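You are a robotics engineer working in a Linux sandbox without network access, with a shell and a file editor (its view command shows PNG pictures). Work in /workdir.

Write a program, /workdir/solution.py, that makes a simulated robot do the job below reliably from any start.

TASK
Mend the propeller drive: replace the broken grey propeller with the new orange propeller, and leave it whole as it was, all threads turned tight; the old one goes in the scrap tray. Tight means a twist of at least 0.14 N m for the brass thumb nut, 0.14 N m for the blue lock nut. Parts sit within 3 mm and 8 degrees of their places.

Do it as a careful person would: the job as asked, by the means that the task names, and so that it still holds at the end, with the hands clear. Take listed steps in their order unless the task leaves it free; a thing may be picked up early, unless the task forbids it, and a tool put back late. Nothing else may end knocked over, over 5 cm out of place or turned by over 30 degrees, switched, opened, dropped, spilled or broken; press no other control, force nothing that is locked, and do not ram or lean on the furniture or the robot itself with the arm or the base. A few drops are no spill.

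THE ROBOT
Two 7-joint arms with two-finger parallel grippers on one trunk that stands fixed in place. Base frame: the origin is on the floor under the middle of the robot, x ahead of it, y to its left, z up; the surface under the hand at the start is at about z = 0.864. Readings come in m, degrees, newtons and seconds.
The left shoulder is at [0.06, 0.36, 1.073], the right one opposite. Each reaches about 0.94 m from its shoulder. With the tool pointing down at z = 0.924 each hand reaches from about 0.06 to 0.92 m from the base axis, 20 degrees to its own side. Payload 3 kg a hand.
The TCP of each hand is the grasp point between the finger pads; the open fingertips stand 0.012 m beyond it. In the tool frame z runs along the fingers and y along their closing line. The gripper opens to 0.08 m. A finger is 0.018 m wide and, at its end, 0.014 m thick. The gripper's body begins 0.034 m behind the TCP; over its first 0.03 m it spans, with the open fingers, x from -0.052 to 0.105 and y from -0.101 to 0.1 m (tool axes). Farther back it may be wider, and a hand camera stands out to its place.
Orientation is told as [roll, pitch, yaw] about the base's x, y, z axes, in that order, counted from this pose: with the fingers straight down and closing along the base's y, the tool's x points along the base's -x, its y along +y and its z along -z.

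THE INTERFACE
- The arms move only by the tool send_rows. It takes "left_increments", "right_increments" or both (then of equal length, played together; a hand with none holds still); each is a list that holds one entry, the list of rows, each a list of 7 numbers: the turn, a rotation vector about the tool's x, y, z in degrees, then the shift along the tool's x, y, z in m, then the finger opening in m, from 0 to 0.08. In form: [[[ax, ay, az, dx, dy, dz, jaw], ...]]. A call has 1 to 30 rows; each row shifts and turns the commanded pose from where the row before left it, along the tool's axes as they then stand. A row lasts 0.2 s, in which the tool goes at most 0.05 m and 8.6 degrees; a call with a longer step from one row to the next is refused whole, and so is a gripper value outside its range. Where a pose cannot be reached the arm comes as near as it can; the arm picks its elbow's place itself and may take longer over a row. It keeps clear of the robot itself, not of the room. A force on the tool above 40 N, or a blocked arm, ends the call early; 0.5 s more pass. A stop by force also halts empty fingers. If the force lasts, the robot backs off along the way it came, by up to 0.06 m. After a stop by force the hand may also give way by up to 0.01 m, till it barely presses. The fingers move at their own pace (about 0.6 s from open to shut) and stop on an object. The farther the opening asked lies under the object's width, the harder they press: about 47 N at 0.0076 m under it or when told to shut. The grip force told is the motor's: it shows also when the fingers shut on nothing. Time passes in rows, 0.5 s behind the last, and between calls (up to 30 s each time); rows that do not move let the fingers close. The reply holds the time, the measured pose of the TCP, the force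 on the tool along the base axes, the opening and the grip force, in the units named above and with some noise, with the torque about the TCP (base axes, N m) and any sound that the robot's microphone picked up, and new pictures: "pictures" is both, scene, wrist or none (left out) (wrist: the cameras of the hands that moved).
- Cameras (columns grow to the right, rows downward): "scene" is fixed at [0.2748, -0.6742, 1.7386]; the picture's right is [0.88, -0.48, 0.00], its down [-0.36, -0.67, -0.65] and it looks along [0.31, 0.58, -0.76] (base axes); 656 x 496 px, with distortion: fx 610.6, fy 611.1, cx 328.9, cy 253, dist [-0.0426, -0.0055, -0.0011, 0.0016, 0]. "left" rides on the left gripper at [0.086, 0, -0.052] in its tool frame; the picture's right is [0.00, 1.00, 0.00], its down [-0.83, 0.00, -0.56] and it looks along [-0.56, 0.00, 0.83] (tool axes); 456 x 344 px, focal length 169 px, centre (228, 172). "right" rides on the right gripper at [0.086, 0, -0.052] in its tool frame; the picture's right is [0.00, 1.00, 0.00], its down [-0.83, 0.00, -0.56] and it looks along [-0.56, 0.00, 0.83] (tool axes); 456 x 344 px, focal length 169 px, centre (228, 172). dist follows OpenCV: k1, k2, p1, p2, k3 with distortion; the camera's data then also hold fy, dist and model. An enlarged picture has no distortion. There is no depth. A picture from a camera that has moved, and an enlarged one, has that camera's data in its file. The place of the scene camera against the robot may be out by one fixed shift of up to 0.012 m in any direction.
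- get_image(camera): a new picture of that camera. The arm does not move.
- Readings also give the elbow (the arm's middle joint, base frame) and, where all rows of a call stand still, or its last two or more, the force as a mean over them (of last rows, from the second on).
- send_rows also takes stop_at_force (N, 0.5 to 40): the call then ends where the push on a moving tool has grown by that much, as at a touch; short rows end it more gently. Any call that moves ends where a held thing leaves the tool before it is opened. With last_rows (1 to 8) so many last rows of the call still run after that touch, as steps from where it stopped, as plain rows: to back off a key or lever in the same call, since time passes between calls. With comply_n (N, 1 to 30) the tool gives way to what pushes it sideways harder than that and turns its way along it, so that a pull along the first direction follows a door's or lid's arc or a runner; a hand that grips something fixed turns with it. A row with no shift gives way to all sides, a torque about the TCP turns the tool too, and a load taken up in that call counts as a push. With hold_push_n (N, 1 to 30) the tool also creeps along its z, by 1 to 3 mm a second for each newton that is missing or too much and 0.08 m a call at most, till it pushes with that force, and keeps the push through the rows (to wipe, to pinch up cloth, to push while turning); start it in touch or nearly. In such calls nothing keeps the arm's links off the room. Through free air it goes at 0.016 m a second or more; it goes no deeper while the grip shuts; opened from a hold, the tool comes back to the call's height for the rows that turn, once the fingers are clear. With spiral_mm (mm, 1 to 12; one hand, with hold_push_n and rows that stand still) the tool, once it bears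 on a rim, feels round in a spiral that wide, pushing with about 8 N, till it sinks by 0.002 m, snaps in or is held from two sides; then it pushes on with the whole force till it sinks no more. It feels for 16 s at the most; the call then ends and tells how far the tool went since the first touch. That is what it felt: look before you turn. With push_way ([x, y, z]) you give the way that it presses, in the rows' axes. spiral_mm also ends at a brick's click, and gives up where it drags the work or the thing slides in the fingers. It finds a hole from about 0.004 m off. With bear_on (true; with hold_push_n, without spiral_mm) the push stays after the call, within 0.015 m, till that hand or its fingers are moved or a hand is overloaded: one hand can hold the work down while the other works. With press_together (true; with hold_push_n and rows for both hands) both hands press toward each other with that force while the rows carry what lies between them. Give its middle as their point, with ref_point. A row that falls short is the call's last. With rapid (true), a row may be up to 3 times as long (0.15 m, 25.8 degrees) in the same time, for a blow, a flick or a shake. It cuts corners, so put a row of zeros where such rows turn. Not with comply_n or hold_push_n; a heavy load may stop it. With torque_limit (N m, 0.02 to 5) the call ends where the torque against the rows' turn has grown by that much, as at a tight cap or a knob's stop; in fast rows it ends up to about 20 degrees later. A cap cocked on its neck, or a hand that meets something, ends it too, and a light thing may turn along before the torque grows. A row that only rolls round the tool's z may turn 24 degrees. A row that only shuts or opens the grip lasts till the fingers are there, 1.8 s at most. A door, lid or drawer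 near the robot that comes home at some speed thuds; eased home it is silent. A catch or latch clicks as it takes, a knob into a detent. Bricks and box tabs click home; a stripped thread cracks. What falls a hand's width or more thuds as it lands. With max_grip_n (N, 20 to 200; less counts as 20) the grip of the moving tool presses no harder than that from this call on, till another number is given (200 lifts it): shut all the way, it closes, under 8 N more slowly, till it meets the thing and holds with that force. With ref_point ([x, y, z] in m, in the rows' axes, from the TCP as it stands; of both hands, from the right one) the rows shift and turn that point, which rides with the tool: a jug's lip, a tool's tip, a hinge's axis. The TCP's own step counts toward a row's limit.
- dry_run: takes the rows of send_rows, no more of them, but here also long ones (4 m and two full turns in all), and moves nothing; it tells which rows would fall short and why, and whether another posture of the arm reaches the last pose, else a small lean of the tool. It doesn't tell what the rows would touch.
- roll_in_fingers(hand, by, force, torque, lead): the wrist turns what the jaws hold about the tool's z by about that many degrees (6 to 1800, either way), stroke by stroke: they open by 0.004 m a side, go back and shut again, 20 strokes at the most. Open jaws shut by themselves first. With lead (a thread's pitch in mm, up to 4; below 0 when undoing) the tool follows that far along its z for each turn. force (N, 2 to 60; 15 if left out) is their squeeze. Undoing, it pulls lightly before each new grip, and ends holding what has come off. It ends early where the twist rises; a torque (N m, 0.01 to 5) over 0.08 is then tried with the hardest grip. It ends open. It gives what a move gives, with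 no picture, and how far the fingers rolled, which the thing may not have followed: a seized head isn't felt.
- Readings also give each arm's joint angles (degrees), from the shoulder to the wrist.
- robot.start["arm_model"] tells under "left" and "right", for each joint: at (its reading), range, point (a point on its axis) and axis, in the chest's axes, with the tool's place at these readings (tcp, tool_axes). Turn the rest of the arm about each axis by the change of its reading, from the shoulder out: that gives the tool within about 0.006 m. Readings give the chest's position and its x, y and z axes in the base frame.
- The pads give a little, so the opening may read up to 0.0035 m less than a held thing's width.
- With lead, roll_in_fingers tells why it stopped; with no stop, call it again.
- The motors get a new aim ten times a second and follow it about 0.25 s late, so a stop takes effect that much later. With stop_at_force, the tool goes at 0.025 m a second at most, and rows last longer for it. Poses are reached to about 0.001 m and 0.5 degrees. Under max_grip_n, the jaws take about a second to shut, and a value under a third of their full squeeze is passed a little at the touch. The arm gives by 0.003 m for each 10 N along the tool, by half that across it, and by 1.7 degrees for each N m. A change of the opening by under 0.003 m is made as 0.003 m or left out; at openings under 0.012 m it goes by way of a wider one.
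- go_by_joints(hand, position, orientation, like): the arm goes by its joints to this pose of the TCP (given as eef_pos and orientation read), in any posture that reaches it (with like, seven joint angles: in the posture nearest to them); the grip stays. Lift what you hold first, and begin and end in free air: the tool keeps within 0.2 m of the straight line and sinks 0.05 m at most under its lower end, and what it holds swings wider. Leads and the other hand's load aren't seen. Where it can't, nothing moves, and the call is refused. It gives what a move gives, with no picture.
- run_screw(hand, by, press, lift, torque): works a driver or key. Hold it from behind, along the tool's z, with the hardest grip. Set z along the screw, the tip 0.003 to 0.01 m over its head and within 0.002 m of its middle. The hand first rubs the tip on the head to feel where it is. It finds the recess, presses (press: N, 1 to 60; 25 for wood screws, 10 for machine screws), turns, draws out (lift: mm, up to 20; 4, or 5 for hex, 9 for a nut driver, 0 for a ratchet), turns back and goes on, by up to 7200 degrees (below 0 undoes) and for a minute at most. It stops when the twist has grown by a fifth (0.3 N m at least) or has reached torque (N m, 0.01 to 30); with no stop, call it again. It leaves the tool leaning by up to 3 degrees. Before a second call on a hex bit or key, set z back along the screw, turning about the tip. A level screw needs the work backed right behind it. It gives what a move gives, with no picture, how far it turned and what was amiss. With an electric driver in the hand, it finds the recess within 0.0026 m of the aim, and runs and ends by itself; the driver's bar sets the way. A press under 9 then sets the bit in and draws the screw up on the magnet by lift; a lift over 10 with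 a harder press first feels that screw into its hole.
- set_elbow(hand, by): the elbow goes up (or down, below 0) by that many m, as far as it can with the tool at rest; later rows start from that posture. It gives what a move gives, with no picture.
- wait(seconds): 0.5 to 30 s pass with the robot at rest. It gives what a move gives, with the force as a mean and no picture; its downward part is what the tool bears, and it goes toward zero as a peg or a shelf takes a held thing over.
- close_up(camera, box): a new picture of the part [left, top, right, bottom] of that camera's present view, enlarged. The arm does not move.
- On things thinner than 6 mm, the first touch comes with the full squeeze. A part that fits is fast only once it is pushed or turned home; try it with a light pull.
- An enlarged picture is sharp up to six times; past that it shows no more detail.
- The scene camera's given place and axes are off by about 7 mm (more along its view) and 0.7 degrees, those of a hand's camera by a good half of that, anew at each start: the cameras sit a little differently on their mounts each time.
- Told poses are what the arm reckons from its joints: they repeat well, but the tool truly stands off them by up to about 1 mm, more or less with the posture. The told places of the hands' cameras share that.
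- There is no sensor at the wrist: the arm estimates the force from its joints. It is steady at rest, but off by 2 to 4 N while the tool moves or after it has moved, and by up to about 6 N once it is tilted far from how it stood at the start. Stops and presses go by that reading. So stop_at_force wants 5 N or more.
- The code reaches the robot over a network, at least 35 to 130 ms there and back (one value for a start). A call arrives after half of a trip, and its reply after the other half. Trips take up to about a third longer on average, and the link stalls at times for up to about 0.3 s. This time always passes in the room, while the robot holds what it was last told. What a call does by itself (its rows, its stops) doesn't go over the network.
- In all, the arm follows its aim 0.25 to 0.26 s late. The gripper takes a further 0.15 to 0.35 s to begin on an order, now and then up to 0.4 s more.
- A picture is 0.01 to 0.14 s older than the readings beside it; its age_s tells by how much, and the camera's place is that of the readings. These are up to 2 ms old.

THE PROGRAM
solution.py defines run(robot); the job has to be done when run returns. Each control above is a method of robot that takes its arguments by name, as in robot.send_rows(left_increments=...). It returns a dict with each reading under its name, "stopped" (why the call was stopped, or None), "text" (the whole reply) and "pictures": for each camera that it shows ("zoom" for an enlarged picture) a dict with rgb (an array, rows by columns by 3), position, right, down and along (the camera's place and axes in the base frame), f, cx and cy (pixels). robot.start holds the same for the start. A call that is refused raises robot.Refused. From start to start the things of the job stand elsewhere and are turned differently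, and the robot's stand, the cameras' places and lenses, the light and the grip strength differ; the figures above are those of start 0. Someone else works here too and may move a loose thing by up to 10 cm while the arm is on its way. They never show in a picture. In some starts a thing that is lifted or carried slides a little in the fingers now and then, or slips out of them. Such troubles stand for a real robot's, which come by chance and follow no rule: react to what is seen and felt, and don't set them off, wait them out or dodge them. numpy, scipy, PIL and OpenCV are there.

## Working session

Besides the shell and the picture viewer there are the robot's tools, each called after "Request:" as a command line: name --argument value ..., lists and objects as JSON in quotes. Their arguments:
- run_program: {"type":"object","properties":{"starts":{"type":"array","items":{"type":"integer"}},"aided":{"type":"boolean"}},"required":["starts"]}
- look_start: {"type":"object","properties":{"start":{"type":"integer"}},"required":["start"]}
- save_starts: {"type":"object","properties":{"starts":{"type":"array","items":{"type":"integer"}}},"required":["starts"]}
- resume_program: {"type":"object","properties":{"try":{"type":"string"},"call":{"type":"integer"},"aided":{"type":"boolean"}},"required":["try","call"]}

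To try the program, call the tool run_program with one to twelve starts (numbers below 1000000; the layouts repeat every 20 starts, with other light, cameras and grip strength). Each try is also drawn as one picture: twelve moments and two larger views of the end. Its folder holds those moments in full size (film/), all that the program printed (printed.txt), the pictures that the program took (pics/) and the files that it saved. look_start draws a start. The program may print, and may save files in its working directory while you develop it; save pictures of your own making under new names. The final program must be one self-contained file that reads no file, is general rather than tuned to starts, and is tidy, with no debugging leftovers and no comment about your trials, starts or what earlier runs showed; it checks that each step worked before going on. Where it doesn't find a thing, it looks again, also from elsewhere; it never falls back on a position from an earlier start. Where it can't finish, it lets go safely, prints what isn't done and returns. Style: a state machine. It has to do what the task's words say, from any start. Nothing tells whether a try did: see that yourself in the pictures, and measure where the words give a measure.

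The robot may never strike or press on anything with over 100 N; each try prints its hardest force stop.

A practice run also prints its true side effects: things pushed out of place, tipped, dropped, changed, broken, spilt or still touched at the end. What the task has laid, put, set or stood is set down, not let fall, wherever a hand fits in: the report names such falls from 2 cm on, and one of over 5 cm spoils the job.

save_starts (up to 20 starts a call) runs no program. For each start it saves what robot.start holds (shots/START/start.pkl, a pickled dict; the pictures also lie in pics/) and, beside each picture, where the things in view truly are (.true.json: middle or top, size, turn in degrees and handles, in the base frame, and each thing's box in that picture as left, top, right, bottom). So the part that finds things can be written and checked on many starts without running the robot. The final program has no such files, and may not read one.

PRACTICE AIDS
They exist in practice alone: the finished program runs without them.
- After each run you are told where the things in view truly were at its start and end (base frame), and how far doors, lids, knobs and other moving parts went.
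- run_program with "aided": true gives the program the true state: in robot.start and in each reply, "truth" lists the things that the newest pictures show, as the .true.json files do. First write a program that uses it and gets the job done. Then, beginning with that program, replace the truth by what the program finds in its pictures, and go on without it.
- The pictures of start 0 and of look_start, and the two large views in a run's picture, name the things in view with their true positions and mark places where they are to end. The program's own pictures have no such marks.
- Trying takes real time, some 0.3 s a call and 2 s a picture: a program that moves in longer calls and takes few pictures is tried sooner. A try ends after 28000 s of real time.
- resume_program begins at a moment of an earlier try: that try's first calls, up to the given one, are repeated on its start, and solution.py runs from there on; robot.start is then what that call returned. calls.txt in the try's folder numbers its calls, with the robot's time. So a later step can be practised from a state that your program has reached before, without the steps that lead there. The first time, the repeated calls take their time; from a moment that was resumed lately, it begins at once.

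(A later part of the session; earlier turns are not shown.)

```bash
cd /workdir && sed -n 380,760p src/c_job.py
```

```text
    def look_from_both_sides(self, shape, place):
        """Two opposite close views of a thing, in which the camera's errors cancel; none if it is gone."""
        arm, sights = self.arm, []
        above = arm.within_reach(place, place[2] + 0.13)
        arm.travel(above, above[2], 0)
        for yaw in (0, -180 * arm.sign):
            if yaw:
                arm.arrive(above, yaw)
            view = arm.look(place + shape.face.mean(0), 0.062)
            found = locate([view], shape, place, (0.024, 0.024), free_depth=True, by_colour=not self.in_tray(place))
            if not found.convincing:
                return []
            sights.append((found, view, arm.axes))
        return sights

    def find_tray(self):
        arm = self.use(self.worker)
        for shift in (0, 0.06, -0.06):
            above = arm.within_reach(self.tray.place + shift * heading(self.tray.angle), self.plate + TRAVEL)
            arm.travel(above, above[2], arm.yaw_along(self.tray.angle, above) + 90 * arm.sign, WIDE_OPEN)
            found = locate([arm.look()], TRAY_SHAPE, self.tray.place, (0.15, 0.15))
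            if found.colour > 0.4 and found.edges > 0.25:
                self.tray = found
                return
        raise Setback('the scrap tray is not in sight')

    def in_tray(self, place, margins=(0, 0)):
        offset = heading(self.tray.angle + np.array([0, 90])) @ (place - self.tray.place)
        return np.all(np.abs(offset) + margins < (0.142, 0.047))

    def hover_over_part(self):
        """Bring a hand right over the loose part and see exactly where that lies now."""
        part = self.part
        for _ in range(6):
            expected = part.place
            self.use_arm_for(expected)
            steady = self.see_propeller() if part in self.propellers else self.see_round_part()
            if steady and distance(part.place, expected) < 0.012:
                return
        raise Setback(f'the {part.name} is not found from close by')

    def see_propeller(self):
        """Update the loose propeller's place from two views; tells whether these agree."""
        arm, part = self.arm, self.part
        if distance(arm.aim, part.place) > 0.05:
            arm.travel(arm.within_reach(part.place, self.plate + TRAVEL), self.plate + TRAVEL, 0, part.opening)
        sights = self.look_from_both_sides(part.shape, part.place)
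        if not sights:
            self.search()
            return False
        (first, _, _), (second, _, _) = sights
        middle = part.shape.face.mean(0)
        place, gap = crossing([view.origin for _, view, _ in sights], [first.place + middle, second.place + middle])
        turn = wrap(second.angle - first.angle, 180)
        part.place = at(place, np.clip(place[2] - middle[2], BENCH, STAND + 0.003))
        part.angle = first.angle + turn / 2
        return gap < 0.003 and abs(turn) < 3 and abs(place[2] - middle[2] - part.place[2]) < 0.004

    def see_round_part(self):
        """Update the place of the cone or of a ring; tells whether it was seen well."""
        arm, part = self.arm, self.part
        slots_matter = part is self.cone and not part.lying
        by_drive = distance(part.place, arm.shaft) < 0.22
        if slots_matter:
            yaw = arm.yaw_along(part.angle, part.place)
        else:
            yaw = arm.yaw_near(bearing(arm.shaft - part.place) if by_drive else 0, part.place)
        if by_drive or distance(arm.aim, part.place) > 0.08:
            arm.travel(arm.within_reach(part.place, self.plate + TRAVEL), self.plate + TRAVEL, yaw, part.opening)
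        if not by_drive:
            arm.travel(arm.within_reach(part.place, BENCH + 0.105), BENCH + 0.105, yaw)
        view, found = self.examine(part.place)
        if not found:
            self.search()
            return False
        if part is not self.cone or part.lying:
            return True
        angle, clearness = slot_angle(view, found.place)
        turn = wrap(angle - part.angle, 180) if clearness > 0.4 else 60
        part.angle += turn
        return slots_matter and abs(turn) < 4

    def examine(self, place):
        """Look closely for the cone or ring near this place, and note how it stands or lies there."""
        part, in_tray = self.part, self.in_tray(place)
        place = at(place, TRAY_FLOOR if in_tray else BENCH)
        view = self.arm.look(place + part.shape.face.mean(0), 0.034 + 1.25 * part.radius)
        found = upright = locate([view], part.shape, place, (0.03, 0.03),
                                 free_depth=part is self.cone, by_colour=not in_tray)
        if upright.edges < 0.75:
            near = at(place if part is self.cone else upright.place, place[2])
            found = best([upright] + [locate([view], part.side_shape, near, (part.radius,) * 2, [angle],
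                                             by_colour=not in_tray) for angle in range(0, 360, 15)])
        if not found.convincing or (found.colour < 0.4 and not in_tray):
            return view, None
        part.place, part.lying = at(found.place, place[2]), found is not upright
        if part.lying:
            part.angle = found.angle
        return view, found

    def search(self):
        """Look over the bench for the part, from above its last place and from around that."""
        part, last = self.part, self.part.place
        margin = -0.03 if part is self.new else 0.006
        for shift, angle in [(0, 0), (0, 180), (0.15, -60), (-0.15, 60), (0.3, 0), (-0.3, 0), (0.6, 0), (-0.6, 0)]:
            middle = at((0.74, np.clip(last[1] + shift, -0.5, 0.7)), BENCH)
            arm = self.use_arm_for(middle)
            above = arm.within_reach(middle - (0.05, 0, 0), OVERVIEW)
            arm.travel(above, OVERVIEW, arm.yaw_near(angle, above), WIDE_OPEN)
            found = locate([arm.look(middle, 0.22)], part.shape, middle, (0.2, 0.2),
                           where=lambda places: self.bench.bare_at(places) > margin)
            if found.colour > 0.3 and self.confirm(found):
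                return
            if distance(middle, self.tray.place) < 0.2 and self.confirm(self.look_into_tray()):
                return
        raise Setback(f'the {part.name} is nowhere in sight')

    def look_into_tray(self):
        """The best match for the part in the tray, where only its edges tell."""
        middle = at(self.tray.place, TRAY_FLOOR)
        reach = np.abs(placed(TRAY_RIM, [0, 0, 0, self.tray.angle])).max(0)[:2] - self.part.radius
        angles = self.tray.angle + np.arange(-24, 25, 3) if self.part in self.propellers else None
        return locate([self.arm.look(middle, 0.12)], self.part.shape, middle, reach, angles, by_colour=False)

    def confirm(self, found):
        """Whether a match from afar is the part; if so, its place is noted."""
        if self.part not in self.propellers:
            return self.examine(found.place)[1] is not None
        if found.convincing:
            self.part.place, self.part.angle = found[:2]
        return found.convincing

    # Room for the hand

    def choose_spot(self):
        """A bare place in easy reach that leaves the hand room by the drive and the other parts."""
        places, bare, part = self.bench.places.reshape(-1, 3), self.bench.bare.ravel(), self.part
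        from_drive, stretch = distance(places, self.arm.shaft), distance(places, self.arm.shoulder)
        lack = (np.maximum(part.berth - from_drive, 0) + 8 * np.maximum(0.24 - from_drive, 0)
                + 0.3 * np.maximum(stretch - 0.66, 0) + 8 * np.maximum(stretch - 0.72, 0)
                + 2 * np.maximum(0.66 - places[:, 0], 0)
                + 8 * np.maximum(part.radius + 0.04 - bare, 0))
        for other in self.kept:
            if other is not part and other.place is not None:
                gap = 0.22 if self.cone in (other, part) else 0.15 if part in self.propellers else 0.075
                lack += 2 * np.maximum(gap - distance(places, other.place), 0)
        return places[np.argmin(from_drive + 5 * lack)]

    def obstacles(self):
        """Points on the drive, the tray's rim and the other loose parts."""
        drive = [revolved(COWL, 12, 30), rectangle(0.06, 0.06, COWL[0, 1], 48), grid([0], [0], [0.02, SHAFT_TIP])]
        if any(part.place is None for part in self.propellers):
            drive.append(grid(np.linspace(-0.115, 0.115, 24), [-0.012, 0.012], [0.008]))
        loose = [part.place + revolved([(part.radius, 0), (part.radius, part.thickness)], 3, 12)
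                 for part in self.kept if part is not self.part and part.place is not None]
        return np.concatenate([placed(np.concatenate(drive), [*self.arm.shaft, self.blades]),
                               placed(TRAY_RIM, [*self.tray.place, self.tray.angle]), *loose])

    def room(self, target, yaw, pitch):
        """The least gap to other things, or to the end of the arm's reach, on the hand's way to target."""
        axes, boxes = tool_axes(yaw, (0, pitch)), hand_boxes(self.part.opening)
        entry = target - ENTRY * axes[:, 2]
        way = polyline([target, entry, at(entry, max(entry[2], BENCH + 0.16))], 10)
        local = ((self.obstacles() - way[:, None]) @ axes)[:, :, None]
        gap = np.maximum(boxes[:, 0] - local, local - boxes[:, 1]).max(3).min()
        stretch = np.linalg.norm(way - WRIST * axes[:, 2] - self.arm.shoulder, axis=1).max()
        return min(gap, REACH + 0.006 - stretch)

    def roomiest(self, target, yaws, pitches, postures=None):
        """The first posture (yaw, pitch) that leaves the hand room, else the one that leaves most."""
        def merit(posture):
            failures = sum(abs(yaw - posture[0]) < 35 and pitch == posture[1] for yaw, pitch in self.blocked)
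            return min(self.room(target, *posture), 0.005) - 0.015 * failures

        return max(postures or [(yaw, pitch) for pitch in pitches for yaw in yaws], key=merit)

    def choose_grip(self):
        """Place, yaw and pitch in which to grip the loose part. The hand leans over a lying one's top."""
        arm, part = self.arm, self.part
        if part.lying:
            target = part.place + (part.side_shape.face[:, 2].mean() + 0.005) * UP
            yaws = arm.yaws_along(part.angle, target)
            leaning = [(yaw, part.pitches[int(abs(wrap(yaw - part.angle)) < 90)]) for yaw in yaws]
            others = [(yaw, pitch) for pitch in (0, *part.pitches) for yaw in yaws]
            return (target, *self.roomiest(target, None, None, leaning + others))
        if part is self.cone:
            target = part.place + (part.hang + 0.004) * UP
            return (target, *self.roomiest(target, arm.yaws_along(part.angle, target), [0]))
        target = part.place + part.hang * UP
        yaws = arm.yaws_along(*((part.angle, target) if part in self.propellers else (self.blades, target, 15)))
        yaws.sort(key=lambda yaw: abs(yaw - arm.yaw_along(self.blades, arm.shaft)))
        yaw, pitch = self.roomiest(target, yaws, [0, -15, 20, 40])
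        return target + 0.003 * UP * (pitch != 0), yaw, pitch

    # Carrying

    def over_tip(self):
        """Height of the TCP at which the held part clears the shaft."""
        return self.plate + SHAFT_TIP + self.part.hang + self.part.clearance - 0.015

    def lean_offset(self, yaw):
        """From the middle of the held part to the TCP of a hand that leans sideways."""
        fingers = tool_axes(yaw, (self.arm.tilt[0], 0))[:, 2]
        return at((self.part.thickness / 2 - self.part.hang) * fingers, 0)

    def carry(self, target, yaw, pitch=0):
        """Take the held part to a place: high by the drive, and just over the bench elsewhere."""
        arm, part, high = self.arm, self.part, self.over_tip()
        if pitch or arm.tilt[1] or abs(yaw - arm.yaw) > 15:
            arm.rise_to(high)
            arm.tilt = (arm.tilt[0], 0)
            arm.go(arm.within_reach(arm.aim, high))
            arm.go(arm.aim, yaw)
        if pitch:
            arm.go(at(target, high))
            arm.tilt = (0, pitch)
            arm.go(arm.aim)
            return arm.arrive(target, step=0.02)
        line = np.linspace(arm.aim, target, 100)
        low = (BENCH if part.place is None else part.place[2]) + part.hang + part.clearance
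        heights = np.where(distance(line, arm.shaft) < BY_THE_DRIVE, high, low)
        via = [at(arm.aim, heights[0])]
        for i in np.flatnonzero(np.diff(heights)):
            via += [at(line[i], heights[i]), at(line[i], heights[i + 1])]
        arm.arrive(target, yaw, via=via + [at(target, heights[-1])])

    def set_down(self):
        """Stand the held part on a bare place of the bench; one that lay is tipped upright on the way."""
        arm, part = self.arm, self.part
        target, pitch = self.choose_spot() + part.hang * UP, part.upright_at
        if part is self.cone or part in self.propellers or pitch:
            yaws = arm.yaws_along(90, target)
        else:
            yaws = sorted(arm.yaws_along(arm.yaw, target, 15), key=lambda yaw: abs(yaw - arm.yaw))
        yaw, _ = self.roomiest(target, yaws, [pitch])
        arm.tilt = (0, arm.tilt[1])
        self.carry(target + (part.clearance - 0.011) * UP, yaw, pitch)
        if not arm.feel_down(target[2] - 0.012) or arm.position[2] > target[2] + 0.01 + part.thickness / 2:
            raise Setback('the bench is not felt')
        part.angle, part.lying = yaw, False
        self.let_go(at(target, BENCH))

    def let_go(self, place):
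        """Release the part at this place, or on the shaft, and draw the fingers back from it."""
        arm = self.arm
        arm.release(self.part.opening)
        self.part.place = place
        arm.back_off(ENTRY if abs(arm.tilt[1]) > 8 else 0.02)
        arm.tilt = (0, 0)

    # Work at the shaft

    def over_shaft(self, yaw, jaw):
        arm = self.arm
        if distance(arm.aim, arm.shaft) > 0.004:
            arm.travel(arm.shaft, self.plate + TRAVEL, yaw, jaw)
        else:
            arm.go(at(arm.shaft, arm.aim[2]), yaw, jaw)

    def feel_top(self):
        """Height of the top of what sits on the shaft: felt with the palm or the fingertips."""
        arm, part = self.arm, self.part
        reach = -PALM if part is self.cone else FINGERTIPS
        seated = self.plate + part.foot + part.thickness + reach
        yaw = arm.yaw_along(self.blades, arm.shaft)
        self.over_shaft(yaw, WIDE_OPEN if part is self.cone else 0.016)
        arm.send(shift_row(arm.jaw))
        start = seated + (0.008 if self.goal is not State.MOUNT else 0.016)
        if arm.aim[2] > start and self.setbacks == 0:
            arm.arrive(at(arm.shaft, start), step=0.02)
        arm.feel_down(seated - 0.008)
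        return arm.position[2] - reach

    def reach_around(self, top):
        """Bring the open fingers down beside the part on the shaft, whose top is at this height."""
        arm, part = self.arm, self.part
        if part is not self.cone:
            arm.go(at(arm.shaft, top + FINGERTIPS + 0.003), jaw=part.opening)
            arm.send(shift_row(part.opening))
            arm.go(at(arm.shaft, top - part.thickness + part.hang), step=0.008)

    def centre_on_shaft(self, height, opening):
        """Close the fingers on the shaft in two directions: they draw the hand onto its line."""
        arm = self.arm
        yaw = arm.yaw_along(self.blades, arm.shaft)
        self.over_shaft(yaw, arm.jaw)
        arm.go(at(arm.shaft, height + 0.013), jaw=opening, step=0.02)
        arm.send(shift_row(opening))
        for yaw in (yaw, yaw + 90 * arm.sign):
            arm.arrive(at(arm.shaft, height), yaw, step=0.008)
            if arm.squeeze(30) < 0.004:
                raise Setback('the shaft is not felt')
            closing = heading(yaw + 90)
            arm.shaft = arm.shaft + closing * ((arm.position - arm.shaft) @ closing)
            arm.release(opening)

    def is_on_shaft(self):
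        """Whether the held part is far down the shaft, or at least stopped by it when nudged aside."""
        arm, nudge = self.arm, 0.002
        if arm.position[2] < self.plate + SHAFT_TIP + self.part.hang - 0.008:
            return True
        reached = []
        for shift in (nudge, -2 * nudge, nudge):
            arm.send([[0, 0, 0, 0, shift, 0, 0]] + shift_row(0))
            reached.append(arm.position)
        return np.linalg.norm(reached[0] - reached[1]) < 1.2 * nudge

    def unscrew(self):
        """Undo the nut stroke by stroke, till a light pull lifts it."""
        arm, part = self.arm, self.part
        rise, pull = PITCH * STROKE / 360, 0.003
        arm.turn_to(arm.middle_yaw(arm.shaft) - STROKE / 2)
        for _ in range(14):
            arm.go(at(arm.shaft, arm.aim[2]))
            arm.grip(part)
            arm.send(roll_rows(0, -STROKE, -rise))
            before = arm.position[2]
            arm.send(shift_row(0, -pull) + shift_row(0))
            if arm.position[2] > before + 0.6 * pull:
                return
            arm.load = None
            clear = arm.read('width') + 0.008
            arm.send(shift_row(0, pull) + shift_row(clear) + roll_rows(clear, STROKE))
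        raise Setback(f'the {part.name} does not come off')

    def screw_down(self, left):
        """Screw the nut down by this much and till the fingers slip; tells whether it is tight."""
        arm, part = self.arm, self.part
        left = np.clip(left, 0, 2 * THREAD)
        advance = PITCH * STROKE / 360
        seated = arm.aim[2] - left
        clear = 2 * part.radius + 0.008
        for stroke in range(int(np.ceil(left / advance + 0.7))):
            arm.turn_to(arm.middle_yaw(arm.shaft) + STROKE / 2, clear)
            arm.grip(part)
            push = 0.003 if stroke == 0 and left > THREAD / 2 else 0
            arm.send(shift_row(0, push) + roll_rows(0, STROKE, min(advance, arm.aim[2] - seated))
                     + shift_row(0, -push))
            arm.release(clear)
        arm.go(at(arm.shaft, arm.aim[2]), arm.middle_yaw(arm.shaft) + 60)
        arm.reply = self.robot.roll_in_fingers(hand=arm.side, by=60, force=15, torque=TIGHT, lead=1000 * PITCH)
        arm.aim_as_measured()
        return 'rose to the torque' in (arm.reply['stopped'] or '')

    def twist_down(self):
        """Press the held part down lightly and turn it to and fro, so that it finds its way."""
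        self.arm.send(roll_rows(0, 21, step=3) + roll_rows(0, -42, step=3) + roll_rows(0, 21, step=3),
                      hold_push_n=6)

    def snap_cone(self):
        """Push the held cone down till it snaps onto the backplate."""
        arm = self.arm
        home = self.cone.seated_top - PALM
        if arm.position[2] > home + 0.009:
            self.twist_down()
        for _ in range(14):
            arm.send(shift_row(0, 0.002))
            if 'snap' in arm.reply['text'] or arm.read('contact_force')[2] > 28:
                break
        arm.go(at(arm.aim, arm.position[2] + 0.001), step=0.004)


def run(robot):
    Job(robot).run()
```

```bash
cd /workdir && cat src/z_dev.py src/z_drop.py mkx.py show.sh pm.py; ls runs | tail -30
```

```text
# ---- development harness
import pickle, sys, traceback
DEV = dict(save=True)
_log = open('log.txt', 'w')
def log(*a):
    print(*a, file=_log); _log.flush()
def _things(r):
    t = r.get('truth')
    if isinstance(t, dict): t = t.get('things', t)
    return t or []
SHORT = {'new orange propeller': 'new', 'spinner cone': 'cone', 'broken grey propeller': 'old', 'blue lock nut': 'blue', 'brass thumb nut': 'brass', 'propeller washer': 'washer', 'scrap tray': 'tray', 'propeller leaflet': 'leaf'}
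class Spy:
    def __init__(s, robot):
        s._r = robot; s.n = 0; s.known = {}; s.pics = 0; s.state = ''
    def __getattr__(s, name):
        f = getattr(s._r, name)
        if name in ('start', 'Refused'): return f
        def call(**kw):
            s.n += 1
            r = f(**kw)
            h = kw.get('hand') or kw.get('camera') or ('left' if 'left_increments' in kw else 'right')
            if name in ('get_image', 'close_up'):
                s.pics += 1; p = list(r['pictures'].values())[0]; nm = 'p%03d_%s' % (s.pics, s.state)
                if DEV['save']: pickle.dump({'pic': p, 'truth': r.get('truth')}, open(nm + '.pkl', 'wb'))
                log('  #%d %s %s %s' % (s.n, name, h, nm))
            else:
                rows = kw.get(h + '_increments'); o = {k: v for k, v in kw.items() if 'increments' not in k}
                extra = [x for x in r['text'].split('\n') if not x.startswith(('t:', 'left_', 'right_', 'chest', 'left joints allow', 'right joints allow'))]
                extra = [x.replace('; the commanded pose now lies on the row\'s line, as far along as the tool got', '').replace('the force on the tool changed by as much as was asked', 'TOUCH') for x in extra]
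                log('  #%d t%.0f %s %s n%d p%s o%s F%s w%.4f g%.0f J%s %s %s' % (s.n, r['t'], name[:4], h[0], len(rows[0]) if rows else 0, r[h + '_eef_pos'], r[h + '_orientation'], r[h + '_contact_force'], r[h + '_width'], r[h + '_grasp_force'], '/'.join('%.0f' % x for x in r[h + '_joint angles']), o or '', extra or ''))
            for a in _things(r):
                k = SHORT.get(a['name'])
                if k and 'centre' in a:
                    v = (a['centre'], a.get('yaw'), a.get('tilt'))
                    if s.known.get(k) != v: s.known[k] = v; log('        TRUE', k, *v)
            return r
        return call
LYING = []
_locate, _slot = locate, slot_angle
def locate(views, shape, centre, reach, *a, **k):
    m = _locate(views, shape, centre, reach, *a, **k)
    name = [n for n, v in globals().items() if v is shape and n.endswith('SHAPE')] or ['ring%s' % (shape.contrast,)]
    if shape.turn_step == 4: LYING.append(m); return m
    log('     LOCATE', name[0], np.round(m.place, 4), 'ang %.1f col %.2f edge %.2f' % (m.angle, m.colour, m.edges))
    return m
def slot_angle(*a):
    r = _slot(*a); log('     SLOT %.1f %.2f' % r); return r
def _wrap_state(name):
    f = getattr(Job, name)
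    def g(self):
        self.robot.state = name + ('_' + self.part.name.split()[0] if self.part else '')
        log('STATE', name, self.part and self.part.name, 'call', self.robot.n); snapshot(self, name)
        try: return f(self)
        except Setback as e: log('SETBACK', e); raise
    setattr(Job, name, g)
for _s in State:
    if _s is not State.DONE: _wrap_state(_s.name.lower())
_examine = Job.examine
def _ex(self, place):
    LYING.clear(); r = _examine(self, place)
    if LYING: m = best(LYING); log('     LYING', np.round(m.place, 4), 'ang %.1f col %.2f edge %.2f' % (m.angle, m.colour, m.edges), '->', r[1] is not None, self.part.lying)
    return r
Job.examine = _ex
_roomiest = Job.roomiest
def _rm(self, target, *a):
    r = _roomiest(self, target, *a); log('     POSTURE', np.round(target, 3), np.round(r), 'room %.3f' % self.room(target, *r)); return r
Job.roomiest = _rm
_feel_top = Job.feel_top
def _ft(self):
    z = _feel_top(self); log('     TOP %s %.4f seated %s shaft %s' % (self.part.name, z, self.part.seated_top, np.round(self.arm.shaft, 4))); return z
Job.feel_top = _ft
def run(robot):
    spy = Spy(robot); job = Job(spy)
    try: job.run()
    except Exception: log(traceback.format_exc()); raise
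    finally: pickle.dump(SNAPS, open('states.pkl', 'wb'))
    log('lens', [np.round(a.lens_shift * 1000, 1) for a in job.arms])
SNAPS = {}
_PARTS = ['cone', 'blue', 'brass', 'washer', 'old', 'new']
def _enc(job, v):
    if isinstance(v, Part): return ('@part', [n for n in _PARTS if getattr(job, n) is v][0])
    if isinstance(v, Arm): return ('@arm', job.arms.index(v))
    if isinstance(v, BenchMap): return ('@bench', _enc(job, v.bare))
    if isinstance(v, State): return ('@state', v.name)
    if isinstance(v, Found): return ('@found', [_enc(job, x) for x in v])
    if isinstance(v, np.ndarray): return ('@array', v.tolist()) if v.size < 100 else ('@big', v.shape, v.astype(np.float16).tobytes())
    if isinstance(v, (list, tuple)): return ('@' + type(v).__name__, [_enc(job, x) for x in v])
    if isinstance(v, np.generic): return v.item()
    return v
def _dec(job, v):
    if not isinstance(v, tuple): return v
    t = v[0]
    if t == '@part': return getattr(job, v[1])
    if t == '@arm': return job.arms[v[1]]
    if t == '@bench':
        b = BenchMap.__new__(BenchMap); b.bare = _dec(job, v[1]); b.places = grid(np.arange(0.4, 1.0, 0.004), np.arange(-0.9, 0.9, 0.004), [BENCH]).reshape(150, 450, 3); return b
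    if t == '@state': return State[v[1]]
    if t == '@found': return Found(*[_dec(job, x) for x in v[1]])
    if t == '@array': return np.array(v[1])
    if t == '@big': return np.frombuffer(v[2], np.float16).astype(float).reshape(v[1])
    return {'@list': list, '@tuple': tuple}[t](_dec(job, x) for x in v[1])
def snapshot(job, state):
    e = lambda o, skip: {k: _enc(job, v) for k, v in o.__dict__.items() if k not in skip}
    import zlib
    SNAPS[job.robot.n, state] = zlib.compress(pickle.dumps(dict(job=e(job, ['robot', 'arms'] + _PARTS), arms=[e(a, ['robot', 'reply']) for a in job.arms],
        parts={n: {k: _enc(job, v) for k, v in getattr(job, n).__dict__.items() if k in ('seated_top', 'place', 'angle', 'lying')} for n in _PARTS})))
def restore(robot, blob, call):
    import zlib, base64
    d = pickle.loads(zlib.decompress(base64.b64decode(blob)))
    spy = Spy(robot); spy.n = call
    init = Arm.__init__
    def bare(self, r, side): self.robot, self.side, self.reply = r, side, r.start
    Arm.__init__ = bare; job = Job(spy); Arm.__init__ = init
    for a, s in zip(job.arms, d['arms']): a.__dict__.update({k: _dec(job, v) for k, v in s.items()})
    job.__dict__.update({k: _dec(job, v) for k, v in d['job'].items()})
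    if isinstance(job.bench, tuple):
        job.bench = _dec(job, ('@bench', _enc(job, job.bench[1].reshape(150, 450))))
    for n, s in d['parts'].items(): getattr(job, n).__dict__.update({k: _dec(job, v) for k, v in s.items()})
    return job
def go_on(job, state):
    try: job.run(State[state.upper()])
    except Exception: log(traceback.format_exc()); raise
    finally: pickle.dump(SNAPS, open('states.pkl', 'wb'))


# ---- practice drops
DROP = dict(left=None, p=0.45, rng=None, count=0, most=5)
_send, _grip = Arm.send, Arm.grip
def _g(self, part):
    _grip(self, part)
    if DROP['rng'] is None: DROP['rng'] = np.random.default_rng(int(self.robot.start['pictures']['scene']['rgb'].sum()))
    rng = DROP['rng']; DROP['left'] = None
    if self.robot.state.startswith(('take_off', 'pick_up')) and DROP['count'] < DROP['most'] and rng.random() < DROP['p']:
        DROP['left'] = int(rng.integers(4, 26))
def _s(self, rows, **o):
    rows = np.array(rows, float)
    if self.load and DROP['left'] is not None and not o and np.linalg.norm(rows[:, 3:6], axis=1).sum() > 0.01:
        k = DROP['left']
        if k < len(rows):
            DROP['left'] = None; DROP['count'] += 1
            rows = rows[:k + 2]; rows[k:, 6] = min(self.read('width') + 0.008, 0.08)
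            load, self.load = self.load, None
            log('INJECTED DROP', load.name)
            _send(self, rows); self.load = load
            return _send(self, shift_row(0))
        DROP['left'] -= len(rows)
    return _send(self, rows, **o)
Arm.send, Arm.grip = _s, _g
import sys, pickle, base64, subprocess
# mkx.py run call state < body   (body uses job, robot)
run, call, state = sys.argv[1], int(sys.argv[2]), sys.argv[3]
snaps = pickle.load(open(f'runs/{run}/states.pkl','rb'))
blob = base64.b64encode(snaps[call, state]).decode()
body = sys.stdin.read()
open('tmp/x.py','w').write(f"\ndef run(robot):\n    job = restore(robot, '{blob}', {call})\n    try:\n" + ''.join('        '+l+'\n' for l in body.splitlines()) + "    except Exception: log(traceback.format_exc()); raise\n    finally: pickle.dump(SNAPS, open('states.pkl', 'wb'))\n")
subprocess.run(['./build.sh','dev','tmp/x.py'])
#!/bin/bash
# show.sh run from to : compact log lines between call numbers
awk -v a=$2 -v b=$3 '{ if (match($0,/^  #[0-9]+/)) n=substr($0,4,RLENGTH-3)+0; if (n>=a && n<=b) print }' runs/$1/log.txt | sed -e 's/send //' -e "s/{'max_grip_n': 200}//" -e "s/{'stop_at_force': \([0-9]*\)}/S\1/" -e "s/stopped in row/row/" -e "s/ (left hand)//" -e "s/; the commanded pose is now the measured one//" -e 's/^ *//' -e 's/, /,/g' | sed -e "s# J[-0-9]*/[-0-9/]*/\([-0-9]*\) # J\1 #" | cut -c1-${4:-190}
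import sys, pickle, glob, cv2, numpy as np
# pm.py run n1 n2 ... : montage of saved pictures
run=sys.argv[1]; ims=[]
for n in sys.argv[2:]:
    f=glob.glob(f'runs/{run}/p{int(n):03d}_*.pkl')[0]
    im=pickle.load(open(f,'rb'))['pic']['rgb'][:,:,::-1]
    im=cv2.resize(np.ascontiguousarray(im),(456,344)); cv2.putText(im,f.split('/')[-1][:-4],(4,16),0,0.5,(0,255,0),1); ims.append(im)
while len(ims)%3: ims.append(np.zeros_like(ims[0]))
cv2.imwrite('v.png',np.vstack([np.hstack(ims[i:i+3]) for i in range(0,len(ims),3)]))
018_start11
018_start12
018_start13
018_start16
018_start17
018_start18
018_start4
018_start6
018_start7
018_start8
018_start9
019_start12
019_start7
020_start7
021_start7
022_start7
023_start20
023_start21
023_start22
023_start23
023_start24
023_start25
024_start24
024_start25
024_start26
024_start27
024_start28
024_start29
024_start30
024_start31
```

```bash
cd /workdir && for d in runs/01[89]_* runs/023_* runs/024_*; do if grep -q "STATE mount spinner" $d/log.txt; then echo "$d snaps: $(awk '/STATE mount spinner/{f=1} f' $d/log.txt | grep -c 'snap')"; fi; done; ./show.sh 024_start26 0 2000 200 | grep -n -E "STATE|SETBACK|INJECT" | tail -50
```

```text
runs/018_start10 snaps: 1
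runs/018_start17 snaps: 1
runs/018_start18 snaps: 1
runs/018_start6 snaps: 1
runs/018_start9 snaps: 1
runs/019_start12 snaps: 0
runs/019_start7 snaps: 1
runs/023_start20 snaps: 1
runs/023_start21 snaps: 1
runs/023_start22 snaps: 1
runs/023_start23 snaps: 1
runs/024_start24 snaps: 0
runs/024_start27 snaps: 1
runs/024_start28 snaps: 0
1:STATE survey None call 0
16:STATE measure None call 4
36:STATE next_step None call 18
37:STATE take_off spinner cone call 18
51:STATE park spinner cone call 27
65:STATE next_step spinner cone call 35
66:STATE take_off blue lock nut call 35
129:STATE park blue lock nut call 96
142:STATE next_step blue lock nut call 105
143:STATE take_off brass thumb nut call 105
197:STATE park brass thumb nut call 157
211:STATE next_step brass thumb nut call 166
212:STATE take_off washer call 166
228:STATE park washer call 179
230:INJECTED DROP washer
233:SETBACK the washer slipped out of the fingers
234:STATE recover washer call 181
247:STATE pick_up washer call 190
264:STATE park washer call 200
279:STATE next_step washer call 209
280:STATE take_off old propeller call 209
300:STATE scrap old propeller call 224
301:INJECTED DROP old propeller
305:SETBACK the old propeller slipped out of the fingers
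306:STATE recover old propeller call 226
316:STATE pick_up old propeller call 234
364:SETBACK the left arm does not reach its aim
365:STATE recover old propeller call 267
373:STATE pick_up old propeller call 273
421:SETBACK the left arm does not reach its aim
422:STATE recover old propeller call 306
461:SETBACK the left arm does not reach its aim
462:STATE recover old propeller call 333
501:SETBACK the left arm does not reach its aim
502:STATE recover old propeller call 360
542:SETBACK the left arm does not reach its aim
543:STATE recover old propeller call 388
582:SETBACK the left arm does not reach its aim
583:STATE recover old propeller call 415
622:SETBACK the left arm does not reach its aim
623:STATE recover old propeller call 442
662:SETBACK the left arm does not reach its aim
663:STATE give_up old propeller call 469
664:STATE clear old propeller call 469
```

```bash
cd /workdir && ./show.sh 024_start26 222 335 220
```

```text
#222 t358 l n1 p[0.6745,0.02,0.9896] o[-0.2,0.0,-90.2] F[-1.2,2.0,-1.0] w0.0286 g37 J-56  
#223 t359 l n3 p[0.6745,0.0204,1.0042] o[-0.2,0.0,-90.2] F[-2.0,1.3,-3.5] w0.0286 g37 J-56  
TRUE old [0.675,0.039,0.997] -90.0 0
#224 t361 l n5 p[0.6746,0.0206,1.0516] o[-0.2,0.0,-90.2] F[-0.3,1.3,-3.1] w0.0286 g37 J-57  
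TRUE old [0.675,0.039,1.044] -90.0 0
STATE scrap old propeller call 224
INJECTED DROP old propeller
#225 t362 l n4 p[0.6634,0.147,1.0514] o[0.1,0.0,-90.4] F[-2.0,1.0,0.7] w0.0364 g0 J-68  
TRUE old [0.657,0.207,0.887] -41.0 40
#226 t364 l n1 p[0.6634,0.1469,1.0514] o[0.1,0.0,-90.4] F[-1.9,1.1,0.7] w0.0000 g25 J-68  
SETBACK the old propeller slipped out of the fingers
STATE recover old propeller call 226
#227 t365 l n1 p[0.6634,0.1469,1.0514] o[0.1,0.0,-90.4] F[-2.0,1.1,0.7] w0.0422 g0 J-68  
#228 t366 l n2 p[0.6634,0.1466,1.0817] o[0.2,0.0,-90.4] F[0.5,1.9,-1.9] w0.0422 g0 J-68  
#229 t367 r n1 p[0.4993,-0.3397,1.2241] o[0.1,0.0,0.1] F[0.4,-1.9,-0.8] w0.0799 g0 J4  
#230 t368 l n1 p[0.6633,0.1466,1.0814] o[0.1,0.0,-90.4] F[0.2,1.8,-1.8] w0.0422 g0 J-68  
#231 t369 l n3 p[0.663,0.1469,1.1434] o[0.1,0.0,-90.4] F[-1.7,2.4,-0.7] w0.0422 g0 J-68  
#232 t370 l n4 p[0.663,0.147,1.1439] o[0.1,-0.2,0.4] F[-2.0,-0.6,0.6] w0.0799 g0 J21  
#233 t371 l n1 p[0.6898,0.1468,1.1441] o[0.1,-0.1,-0.2] F[-1.7,0.3,1.9] w0.0799 g0 J20  
#234 close_up left p016_recover_old
LOCATE OLD_SHAPE [0.672  0.1944 0.864 ] ang 134.0 col 0.52 edge 0.41
STATE pick_up old propeller call 234
#235 t374 l n5 p[0.6439,0.3611,1.0815] o[-0.3,-0.2,-0.6] F[-1.4,-1.1,-1.6] w0.0799 g0 J-1  
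#236 get_image left p017_pick_up_old
LOCATE TRAY_SHAPE [0.6487 0.3584 0.864 ] ang 90.7 col 0.92 edge 0.59
#237 t375 l n4 p[0.6721,0.195,1.0813] o[0.2,0.0,-0.2] F[-0.6,2.9,-0.8] w0.0422 g0 J16  
#238 t376 l n2 p[0.6724,0.1942,0.9938] o[0.0,0.0,-0.2] F[-2.0,1.1,-0.2] w0.0422 g0 J16  
#239 close_up left p018_pick_up_old
LOCATE OLD_SHAPE [0.6824 0.1921 0.8555] ang 137.0 col 0.67 edge 0.41
#240 t380 l n8 p[0.6719,0.1943,0.9936] o[0.0,0.2,-179.9] F[-0.5,-0.5,-1.1] w0.0422 g0 J-157  
#241 t381 l n1 p[0.6719,0.1942,0.9939] o[0.0,0.2,-179.7] F[-0.5,-0.3,-1.4] w0.0422 g0 J-157  
#242 close_up left p019_pick_up_old
LOCATE OLD_SHAPE [0.6613 0.1976 0.8627] ang 145.7 col 0.30 edge 0.38
#243 t384 l n6 p[0.6725,0.1945,1.1436] o[-0.2,-0.1,179.9] F[-1.2,1.4,-0.6] w0.0422 g0 J-160  
#244 t386 l n8 p[0.6716,0.1948,1.1433] o[0.0,0.0,0.5] F[-1.4,2.8,0.2] w0.0799 g0 J18  
#245 t387 l n1 p[0.6899,0.1944,1.1436] o[0.0,0.1,-0.1] F[-2.8,1.5,0.7] w0.0799 g0 J17  
#246 close_up left p020_pick_up_old
LOCATE OLD_SHAPE [0.6724 0.1929 0.864 ] ang 136.3 col 0.53 edge 0.30
#247 close_up left p021_pick_up_old
LOCATE OLD_SHAPE [0.6804 0.3263 0.868 ] ang 85.9 col 0.00 edge 0.23
#248 t391 l n8 p[0.6904,0.1947,1.1432] o[0.0,0.1,179.7] F[-1.3,0.3,0.0] w0.0799 g0 J-160  
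#249 t392 l n1 p[0.6904,0.1946,1.1432] o[0.0,0.1,-180.0] F[-1.1,0.8,0.0] w0.0799 g0 J-159  
#250 close_up left p022_pick_up_old
LOCATE OLD_SHAPE [0.6669 0.1965 0.864 ] ang 143.8 col 0.41 edge 0.31
#251 close_up left p023_pick_up_old
LOCATE OLD_SHAPE [0.6791 0.232  0.868 ] ang 90.7 col 0.00 edge 0.24
#252 t395 l n5 p[0.6901,0.1945,1.1443] o[0.0,-0.2,-59.6] F[-2.2,1.6,-0.1] w0.0799 g0 J-42  
#253 t397 l n4 p[0.6901,0.3442,1.1432] o[-0.1,-0.3,-60.3] F[-0.7,-1.0,-0.7] w0.0799 g0 J-57  
#254 close_up left p024_pick_up_old
LOCATE OLD_SHAPE [0.6722 0.1877 0.864 ] ang 150.1 col 0.36 edge 0.32
#255 close_up left p025_pick_up_old
LOCATE OLD_SHAPE [0.6807 0.3586 0.868 ] ang 85.9 col 0.00 edge 0.27
#256 t400 l n5 p[0.6904,0.3448,1.1439] o[0.0,0.0,60.6] F[-1.7,1.4,-0.9] w0.0799 g0 J62  
#257 t402 l n7 p[0.6901,0.0452,1.1444] o[0.1,-0.2,60.1] F[-3.1,2.4,-0.6] w0.0799 g0 J90  
#258 close_up left p026_pick_up_old
LOCATE OLD_SHAPE [0.6707 0.2033 0.864 ] ang 137.5 col 0.63 edge 0.32
#259 t404 l n3 p[0.6903,0.0443,1.1438] o[0.0,0.1,0.1] F[-2.5,2.4,-2.5] w0.0799 g0 J32  
#260 t407 l n10 p[0.6898,0.4942,1.1439] o[-0.2,0.1,-0.1] F[-0.7,1.1,1.0] w0.0799 g0 J-11  
#261 close_up left p027_pick_up_old
LOCATE OLD_SHAPE [0.6475 0.6467 0.864 ] ang 62.9 col 0.45 edge 0.06
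#262 close_up left p028_pick_up_old
LOCATE OLD_SHAPE [0.6815 0.3277 0.868 ] ang 85.2 col 0.00 edge 0.22
#263 t413 l n13 p[0.6589,-0.0819,1.1433] o[0.0,0.1,0.1] F[-2.8,1.2,-0.5] w0.0799 g0 J41  
#264 close_up left p029_pick_up_old
LOCATE OLD_SHAPE [ 0.6105 -0.2608  0.864 ] ang 88.7 col 0.52 edge 0.18
#265 t419 l n17 p[0.6902,0.6985,1.1443] o[0.0,0.1,0.1] F[0.1,1.6,-2.0] w0.0799 g0 J-27  
#266 close_up left p030_pick_up_old
LOCATE OLD_SHAPE [0.6788 0.6481 0.864 ] ang 177.1 col 0.30 edge 0.10
#267 t424 l n20 p[0.5366,-0.2014,1.1442] o[-0.1,0.2,0.2] F[0.9,1.9,-0.5] w0.0799 g0 J57  ['left hand out of reach,approached as far as the arm can: row 20 (row 20: the arm would meet the other arm; short by 0.014 m and 0
SETBACK the left arm does not reach its aim
STATE recover old propeller call 267
#268 t426 l n1 p[0.5356,-0.2,1.143] o[-0.1,0.2,0.1] F[-0.2,-1.5,-1.5] w0.0799 g0 J57  
#269 t429 l n12 p[0.4997,0.3416,1.2243] o[-0.1,-0.3,-0.2] F[-3.1,-1.6,0.4] w0.0799 g0 J-1  
#270 t430 r n1 p[0.4988,-0.3397,1.2241] o[0.1,0.0,0.1] F[1.4,-1.3,-0.5] w0.0799 g0 J4  
#271 t430 l n1 p[0.4998,0.3415,1.2242] o[0.1,-0.3,-0.1] F[-0.8,-0.6,0.5] w0.0799 g0 J-1  
#272 t433 l n6 p[0.689,0.1967,1.145] o[0.1,-0.3,-0.1] F[0.0,-0.9,-1.6] w0.0799 g0 J18  
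#273 close_up left p031_recover_old
LOCATE OLD_SHAPE [0.672  0.1928 0.864 ] ang 136.3 col 0.53 edge 0.33
STATE pick_up old propeller call 273
#274 t436 l n4 p[0.6502,0.3572,1.0819] o[0.2,-0.2,0.4] F[0.6,2.2,-0.7] w0.0799 g0 J2  
#275 get_image left p032_pick_up_old
LOCATE TRAY_SHAPE [0.645  0.3581 0.864 ] ang 90.0 col 0.92 edge 0.61
#276 t438 l n4 p[0.6722,0.1917,1.0821] o[0.1,0.0,0.1] F[-1.4,1.0,-0.1] w0.0422 g0 J19  
#277 t440 l n2 p[0.6724,0.1934,0.9942] o[-0.1,0.0,0.0] F[-1.2,-2.0,-1.7] w0.0422 g0 J19  
#278 close_up left p033_pick_up_old
LOCATE OLD_SHAPE [0.6771 0.1921 0.8628] ang 135.4 col 0.65 edge 0.42
#279 t443 l n8 p[0.6724,0.1936,0.9938] o[-0.1,-0.1,179.5] F[-1.5,-0.2,-0.1] w0.0422 g0 J-152  
#280 t444 l n1 p[0.6724,0.1936,0.9938] o[0.0,-0.1,-179.9] F[-3.6,0.6,0.2] w0.0422 g0 J-152  
#281 close_up left p034_pick_up_old
LOCATE OLD_SHAPE [0.6672 0.1961 0.8703] ang 139.5 col 0.54 edge 0.24
#282 t447 l n6 p[0.6722,0.194,1.1447] o[0.0,-0.1,-179.9] F[-2.0,0.6,-2.4] w0.0422 g0 J-156  
#283 t449 l n8 p[0.6724,0.1932,1.144] o[0.0,-0.1,0.3] F[-0.9,2.1,-0.1] w0.0799 g0 J20  
#284 t450 l n1 p[0.6898,0.1939,1.1442] o[0.0,0.0,-0.2] F[-0.8,1.8,0.3] w0.0799 g0 J19  
#285 close_up left p035_pick_up_old
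LOCATE OLD_SHAPE [0.672  0.1926 0.864 ] ang 136.3 col 0.53 edge 0.31
#286 close_up left p036_pick_up_old
LOCATE OLD_SHAPE [0.6095 0.2295 0.868 ] ang 113.4 col 0.00 edge 0.21
#287 t454 l n8 p[0.6902,0.1935,1.1449] o[0.1,0.0,179.3] F[-0.6,0.8,0.2] w0.0799 g0 J-155  
#288 t455 l n1 p[0.6905,0.1938,1.1444] o[0.2,-0.1,179.9] F[-0.1,-0.7,-2.0] w0.0799 g0 J-155  
#289 close_up left p037_pick_up_old
LOCATE OLD_SHAPE [0.6671 0.1962 0.864 ] ang 144.1 col 0.40 edge 0.35
#290 close_up left p038_pick_up_old
LOCATE OLD_SHAPE [0.6837 0.3262 0.868 ] ang 94.0 col 0.00 edge 0.26
#291 t458 l n5 p[0.6906,0.193,1.1445] o[0.1,0.2,-59.5] F[-0.1,-0.4,-0.8] w0.0799 g0 J-38  
#292 t460 l n4 p[0.6899,0.3427,1.1445] o[0.0,0.1,-60.2] F[-1.6,0.6,0.0] w0.0799 g0 J-54  
#293 close_up left p039_pick_up_old
LOCATE OLD_SHAPE [0.6718 0.1881 0.864 ] ang 150.1 col 0.37 edge 0.32
#294 close_up left p040_pick_up_old
LOCATE OLD_SHAPE [0.6794 0.3508 0.868 ] ang 87.0 col 0.00 edge 0.24
#295 t463 l n5 p[0.6901,0.3431,1.1444] o[0.0,-0.1,60.6] F[-1.7,0.9,1.1] w0.0799 g0 J64  
#296 t465 l n7 p[0.69,0.0436,1.1445] o[0.0,-0.2,60.1] F[-1.7,1.0,0.2] w0.0799 g0 J93  
#297 close_up left p041_pick_up_old
LOCATE OLD_SHAPE [0.6703 0.2026 0.864 ] ang 138.1 col 0.64 edge 0.31
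#298 t467 l n3 p[0.6897,0.0434,1.1443] o[0.0,0.0,-0.5] F[-1.9,0.7,-2.3] w0.0799 g0 J35  
#299 t471 l n10 p[0.6909,0.4908,1.1441] o[0.0,0.0,0.0] F[-2.5,1.8,-1.2] w0.0799 g0 J-7  
#300 close_up left p042_pick_up_old
LOCATE OLD_SHAPE [0.6463 0.6494 0.864 ] ang 62.0 col 0.47 edge 0.06
#301 close_up left p043_pick_up_old
LOCATE OLD_SHAPE [0.6091 0.3451 0.868 ] ang 89.9 col 0.00 edge 0.19
#302 t477 l n13 p[0.6572,-0.0834,1.1431] o[0.0,-0.1,0.0] F[-1.5,-0.7,-0.8] w0.0799 g0 J44  
#303 close_up left p044_pick_up_old
LOCATE OLD_SHAPE [ 0.6107 -0.2607  0.864 ] ang 88.5 col 0.52 edge 0.18
#304 t482 l n17 p[0.6904,0.7005,1.1441] o[-0.2,0.0,-0.1] F[-2.0,1.2,-0.6] w0.0799 g0 J-24  
#305 close_up left p045_pick_up_old
LOCATE OLD_SHAPE [0.6784 0.6485 0.864 ] ang 173.9 col 0.33 edge 0.10
#306 t488 l n20 p[0.5353,-0.2003,1.1427] o[-0.1,0.0,0.0] F[-1.4,1.1,-0.1] w0.0799 g0 J59  ['left hand out of reach,approached as far as the arm can: row 20 (row 20: the arm would meet the other arm; short by 0.015 m and 
SETBACK the left arm does not reach its aim
STATE recover old propeller call 306
#307 t489 l n1 p[0.5348,-0.2,1.143] o[-0.2,0.1,0.0] F[-2.2,3.2,-1.7] w0.0799 g0 J59  
#308 t492 l n12 p[0.4984,0.3399,1.2263] o[-0.2,0.0,0.0] F[-1.2,-1.7,-0.9] w0.0799 g0 J-5  
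#309 t492 r n1 p[0.4985,-0.3396,1.2241] o[0.1,0.0,0.1] F[0.6,0.3,-1.2] w0.0799 g0 J4  
#310 t493 l n1 p[0.4987,0.3397,1.2261] o[0.0,0.0,0.0] F[-1.5,0.4,-1.2] w0.0799 g0 J-4  
#311 t496 l n6 p[0.6881,0.1938,1.1463] o[0.0,0.0,0.0] F[0.5,1.3,-1.0] w0.0799 g0 J21  
#312 close_up left p046_recover_old
LOCATE OLD_SHAPE [0.6716 0.1923 0.864 ] ang 145.0 col 0.59 edge 0.26
#313 close_up left p047_recover_old
LOCATE OLD_SHAPE [0.6097 0.3705 0.868 ] ang 88.2 col 0.00 edge 0.21
#314 t501 l n8 p[0.689,0.1928,1.1456] o[-0.3,0.1,-179.9] F[-2.5,0.1,-0.3] w0.0799 g0 J-152  
#315 t501 l n1 p[0.6899,0.1923,1.1446] o[-0.3,0.1,-179.9] F[-2.7,1.7,0.6] w0.0799 g0 J-152  
#316 close_up left p048_recover_old
LOCATE OLD_SHAPE [0.6667 0.1964 0.864 ] ang 144.3 col 0.40 edge 0.31
#317 close_up left p049_recover_old
LOCATE OLD_SHAPE [0.679  0.2319 0.868 ] ang 91.0 col 0.00 edge 0.24
#318 t505 l n5 p[0.6905,0.1923,1.1446] o[0.2,0.1,-59.5] F[-2.4,-0.9,-1.4] w0.0799 g0 J-36  
#319 t506 l n4 p[0.6895,0.3425,1.1445] o[0.1,0.0,-60.1] F[-0.8,0.1,-0.3] w0.0799 g0 J-53  
#320 close_up left p050_recover_old
LOCATE OLD_SHAPE [0.6669 0.1921 0.864 ] ang 150.1 col 0.42 edge 0.31
#321 close_up left p051_recover_old
LOCATE OLD_SHAPE [0.6805 0.3527 0.868 ] ang 85.9 col 0.00 edge 0.28
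#322 t510 l n5 p[0.6897,0.3425,1.1444] o[-0.1,-0.3,60.3] F[-0.8,0.5,0.2] w0.0799 g0 J65  
#323 t512 l n7 p[0.6901,0.0431,1.1443] o[0.0,-0.3,60.0] F[-1.8,2.3,0.3] w0.0799 g0 J94  
#324 close_up left p052_recover_old
LOCATE OLD_SHAPE [0.6707 0.2028 0.864 ] ang 137.7 col 0.63 edge 0.32
#325 t514 l n3 p[0.6902,0.0428,1.1437] o[0.0,-0.1,-0.5] F[-1.6,-0.3,-2.2] w0.0799 g0 J36  
#326 t517 l n10 p[0.6901,0.493,1.1437] o[-0.1,-0.1,0.0] F[-1.4,1.2,-0.3] w0.0799 g0 J-6  
#327 close_up left p053_recover_old
LOCATE OLD_SHAPE [0.6465 0.6471 0.864 ] ang 61.2 col 0.46 edge 0.05
#328 close_up left p054_recover_old
LOCATE OLD_SHAPE [0.6087 0.3283 0.868 ] ang 91.2 col 0.00 edge 0.20
#329 t522 l n13 p[0.6578,-0.0826,1.1449] o[-0.1,-0.1,0.1] F[-1.9,1.8,0.6] w0.0799 g0 J44  
#330 close_up left p055_recover_old
LOCATE OLD_SHAPE [ 0.6101 -0.261   0.864 ] ang 89.0 col 0.54 edge 0.17
#331 t527 l n17 p[0.6897,0.6995,1.1438] o[-0.3,0.0,0.0] F[-1.7,0.3,1.0] w0.0799 g0 J-22  
#332 close_up left p056_recover_old
LOCATE OLD_SHAPE [0.6454 0.6592 0.864 ] ang -1.1 col 0.33 edge 0.09
#333 t533 l n20 p[0.5352,-0.2011,1.1434] o[-0.3,0.1,0.1] F[1.6,3.2,-0.5] w0.0799 g0 J60  ['left hand out of reach,approached as far as the arm can: row 20 (row 20: the arm would meet the other arm; short by 0.014 m and 0
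SETBACK the left arm does not reach its aim
STATE recover old propeller call 333
#334 t534 l n1 p[0.5348,-0.2009,1.1437] o[-0.3,0.2,0.1] F[0.7,1.4,-0.4] w0.0799 g0 J60  
#335 t537 l n12 p[0.5001,0.3405,1.2268] o[0.1,0.0,-0.2] F[1.8,-0.6,-0.5] w0.0799 g0 J-6  
```

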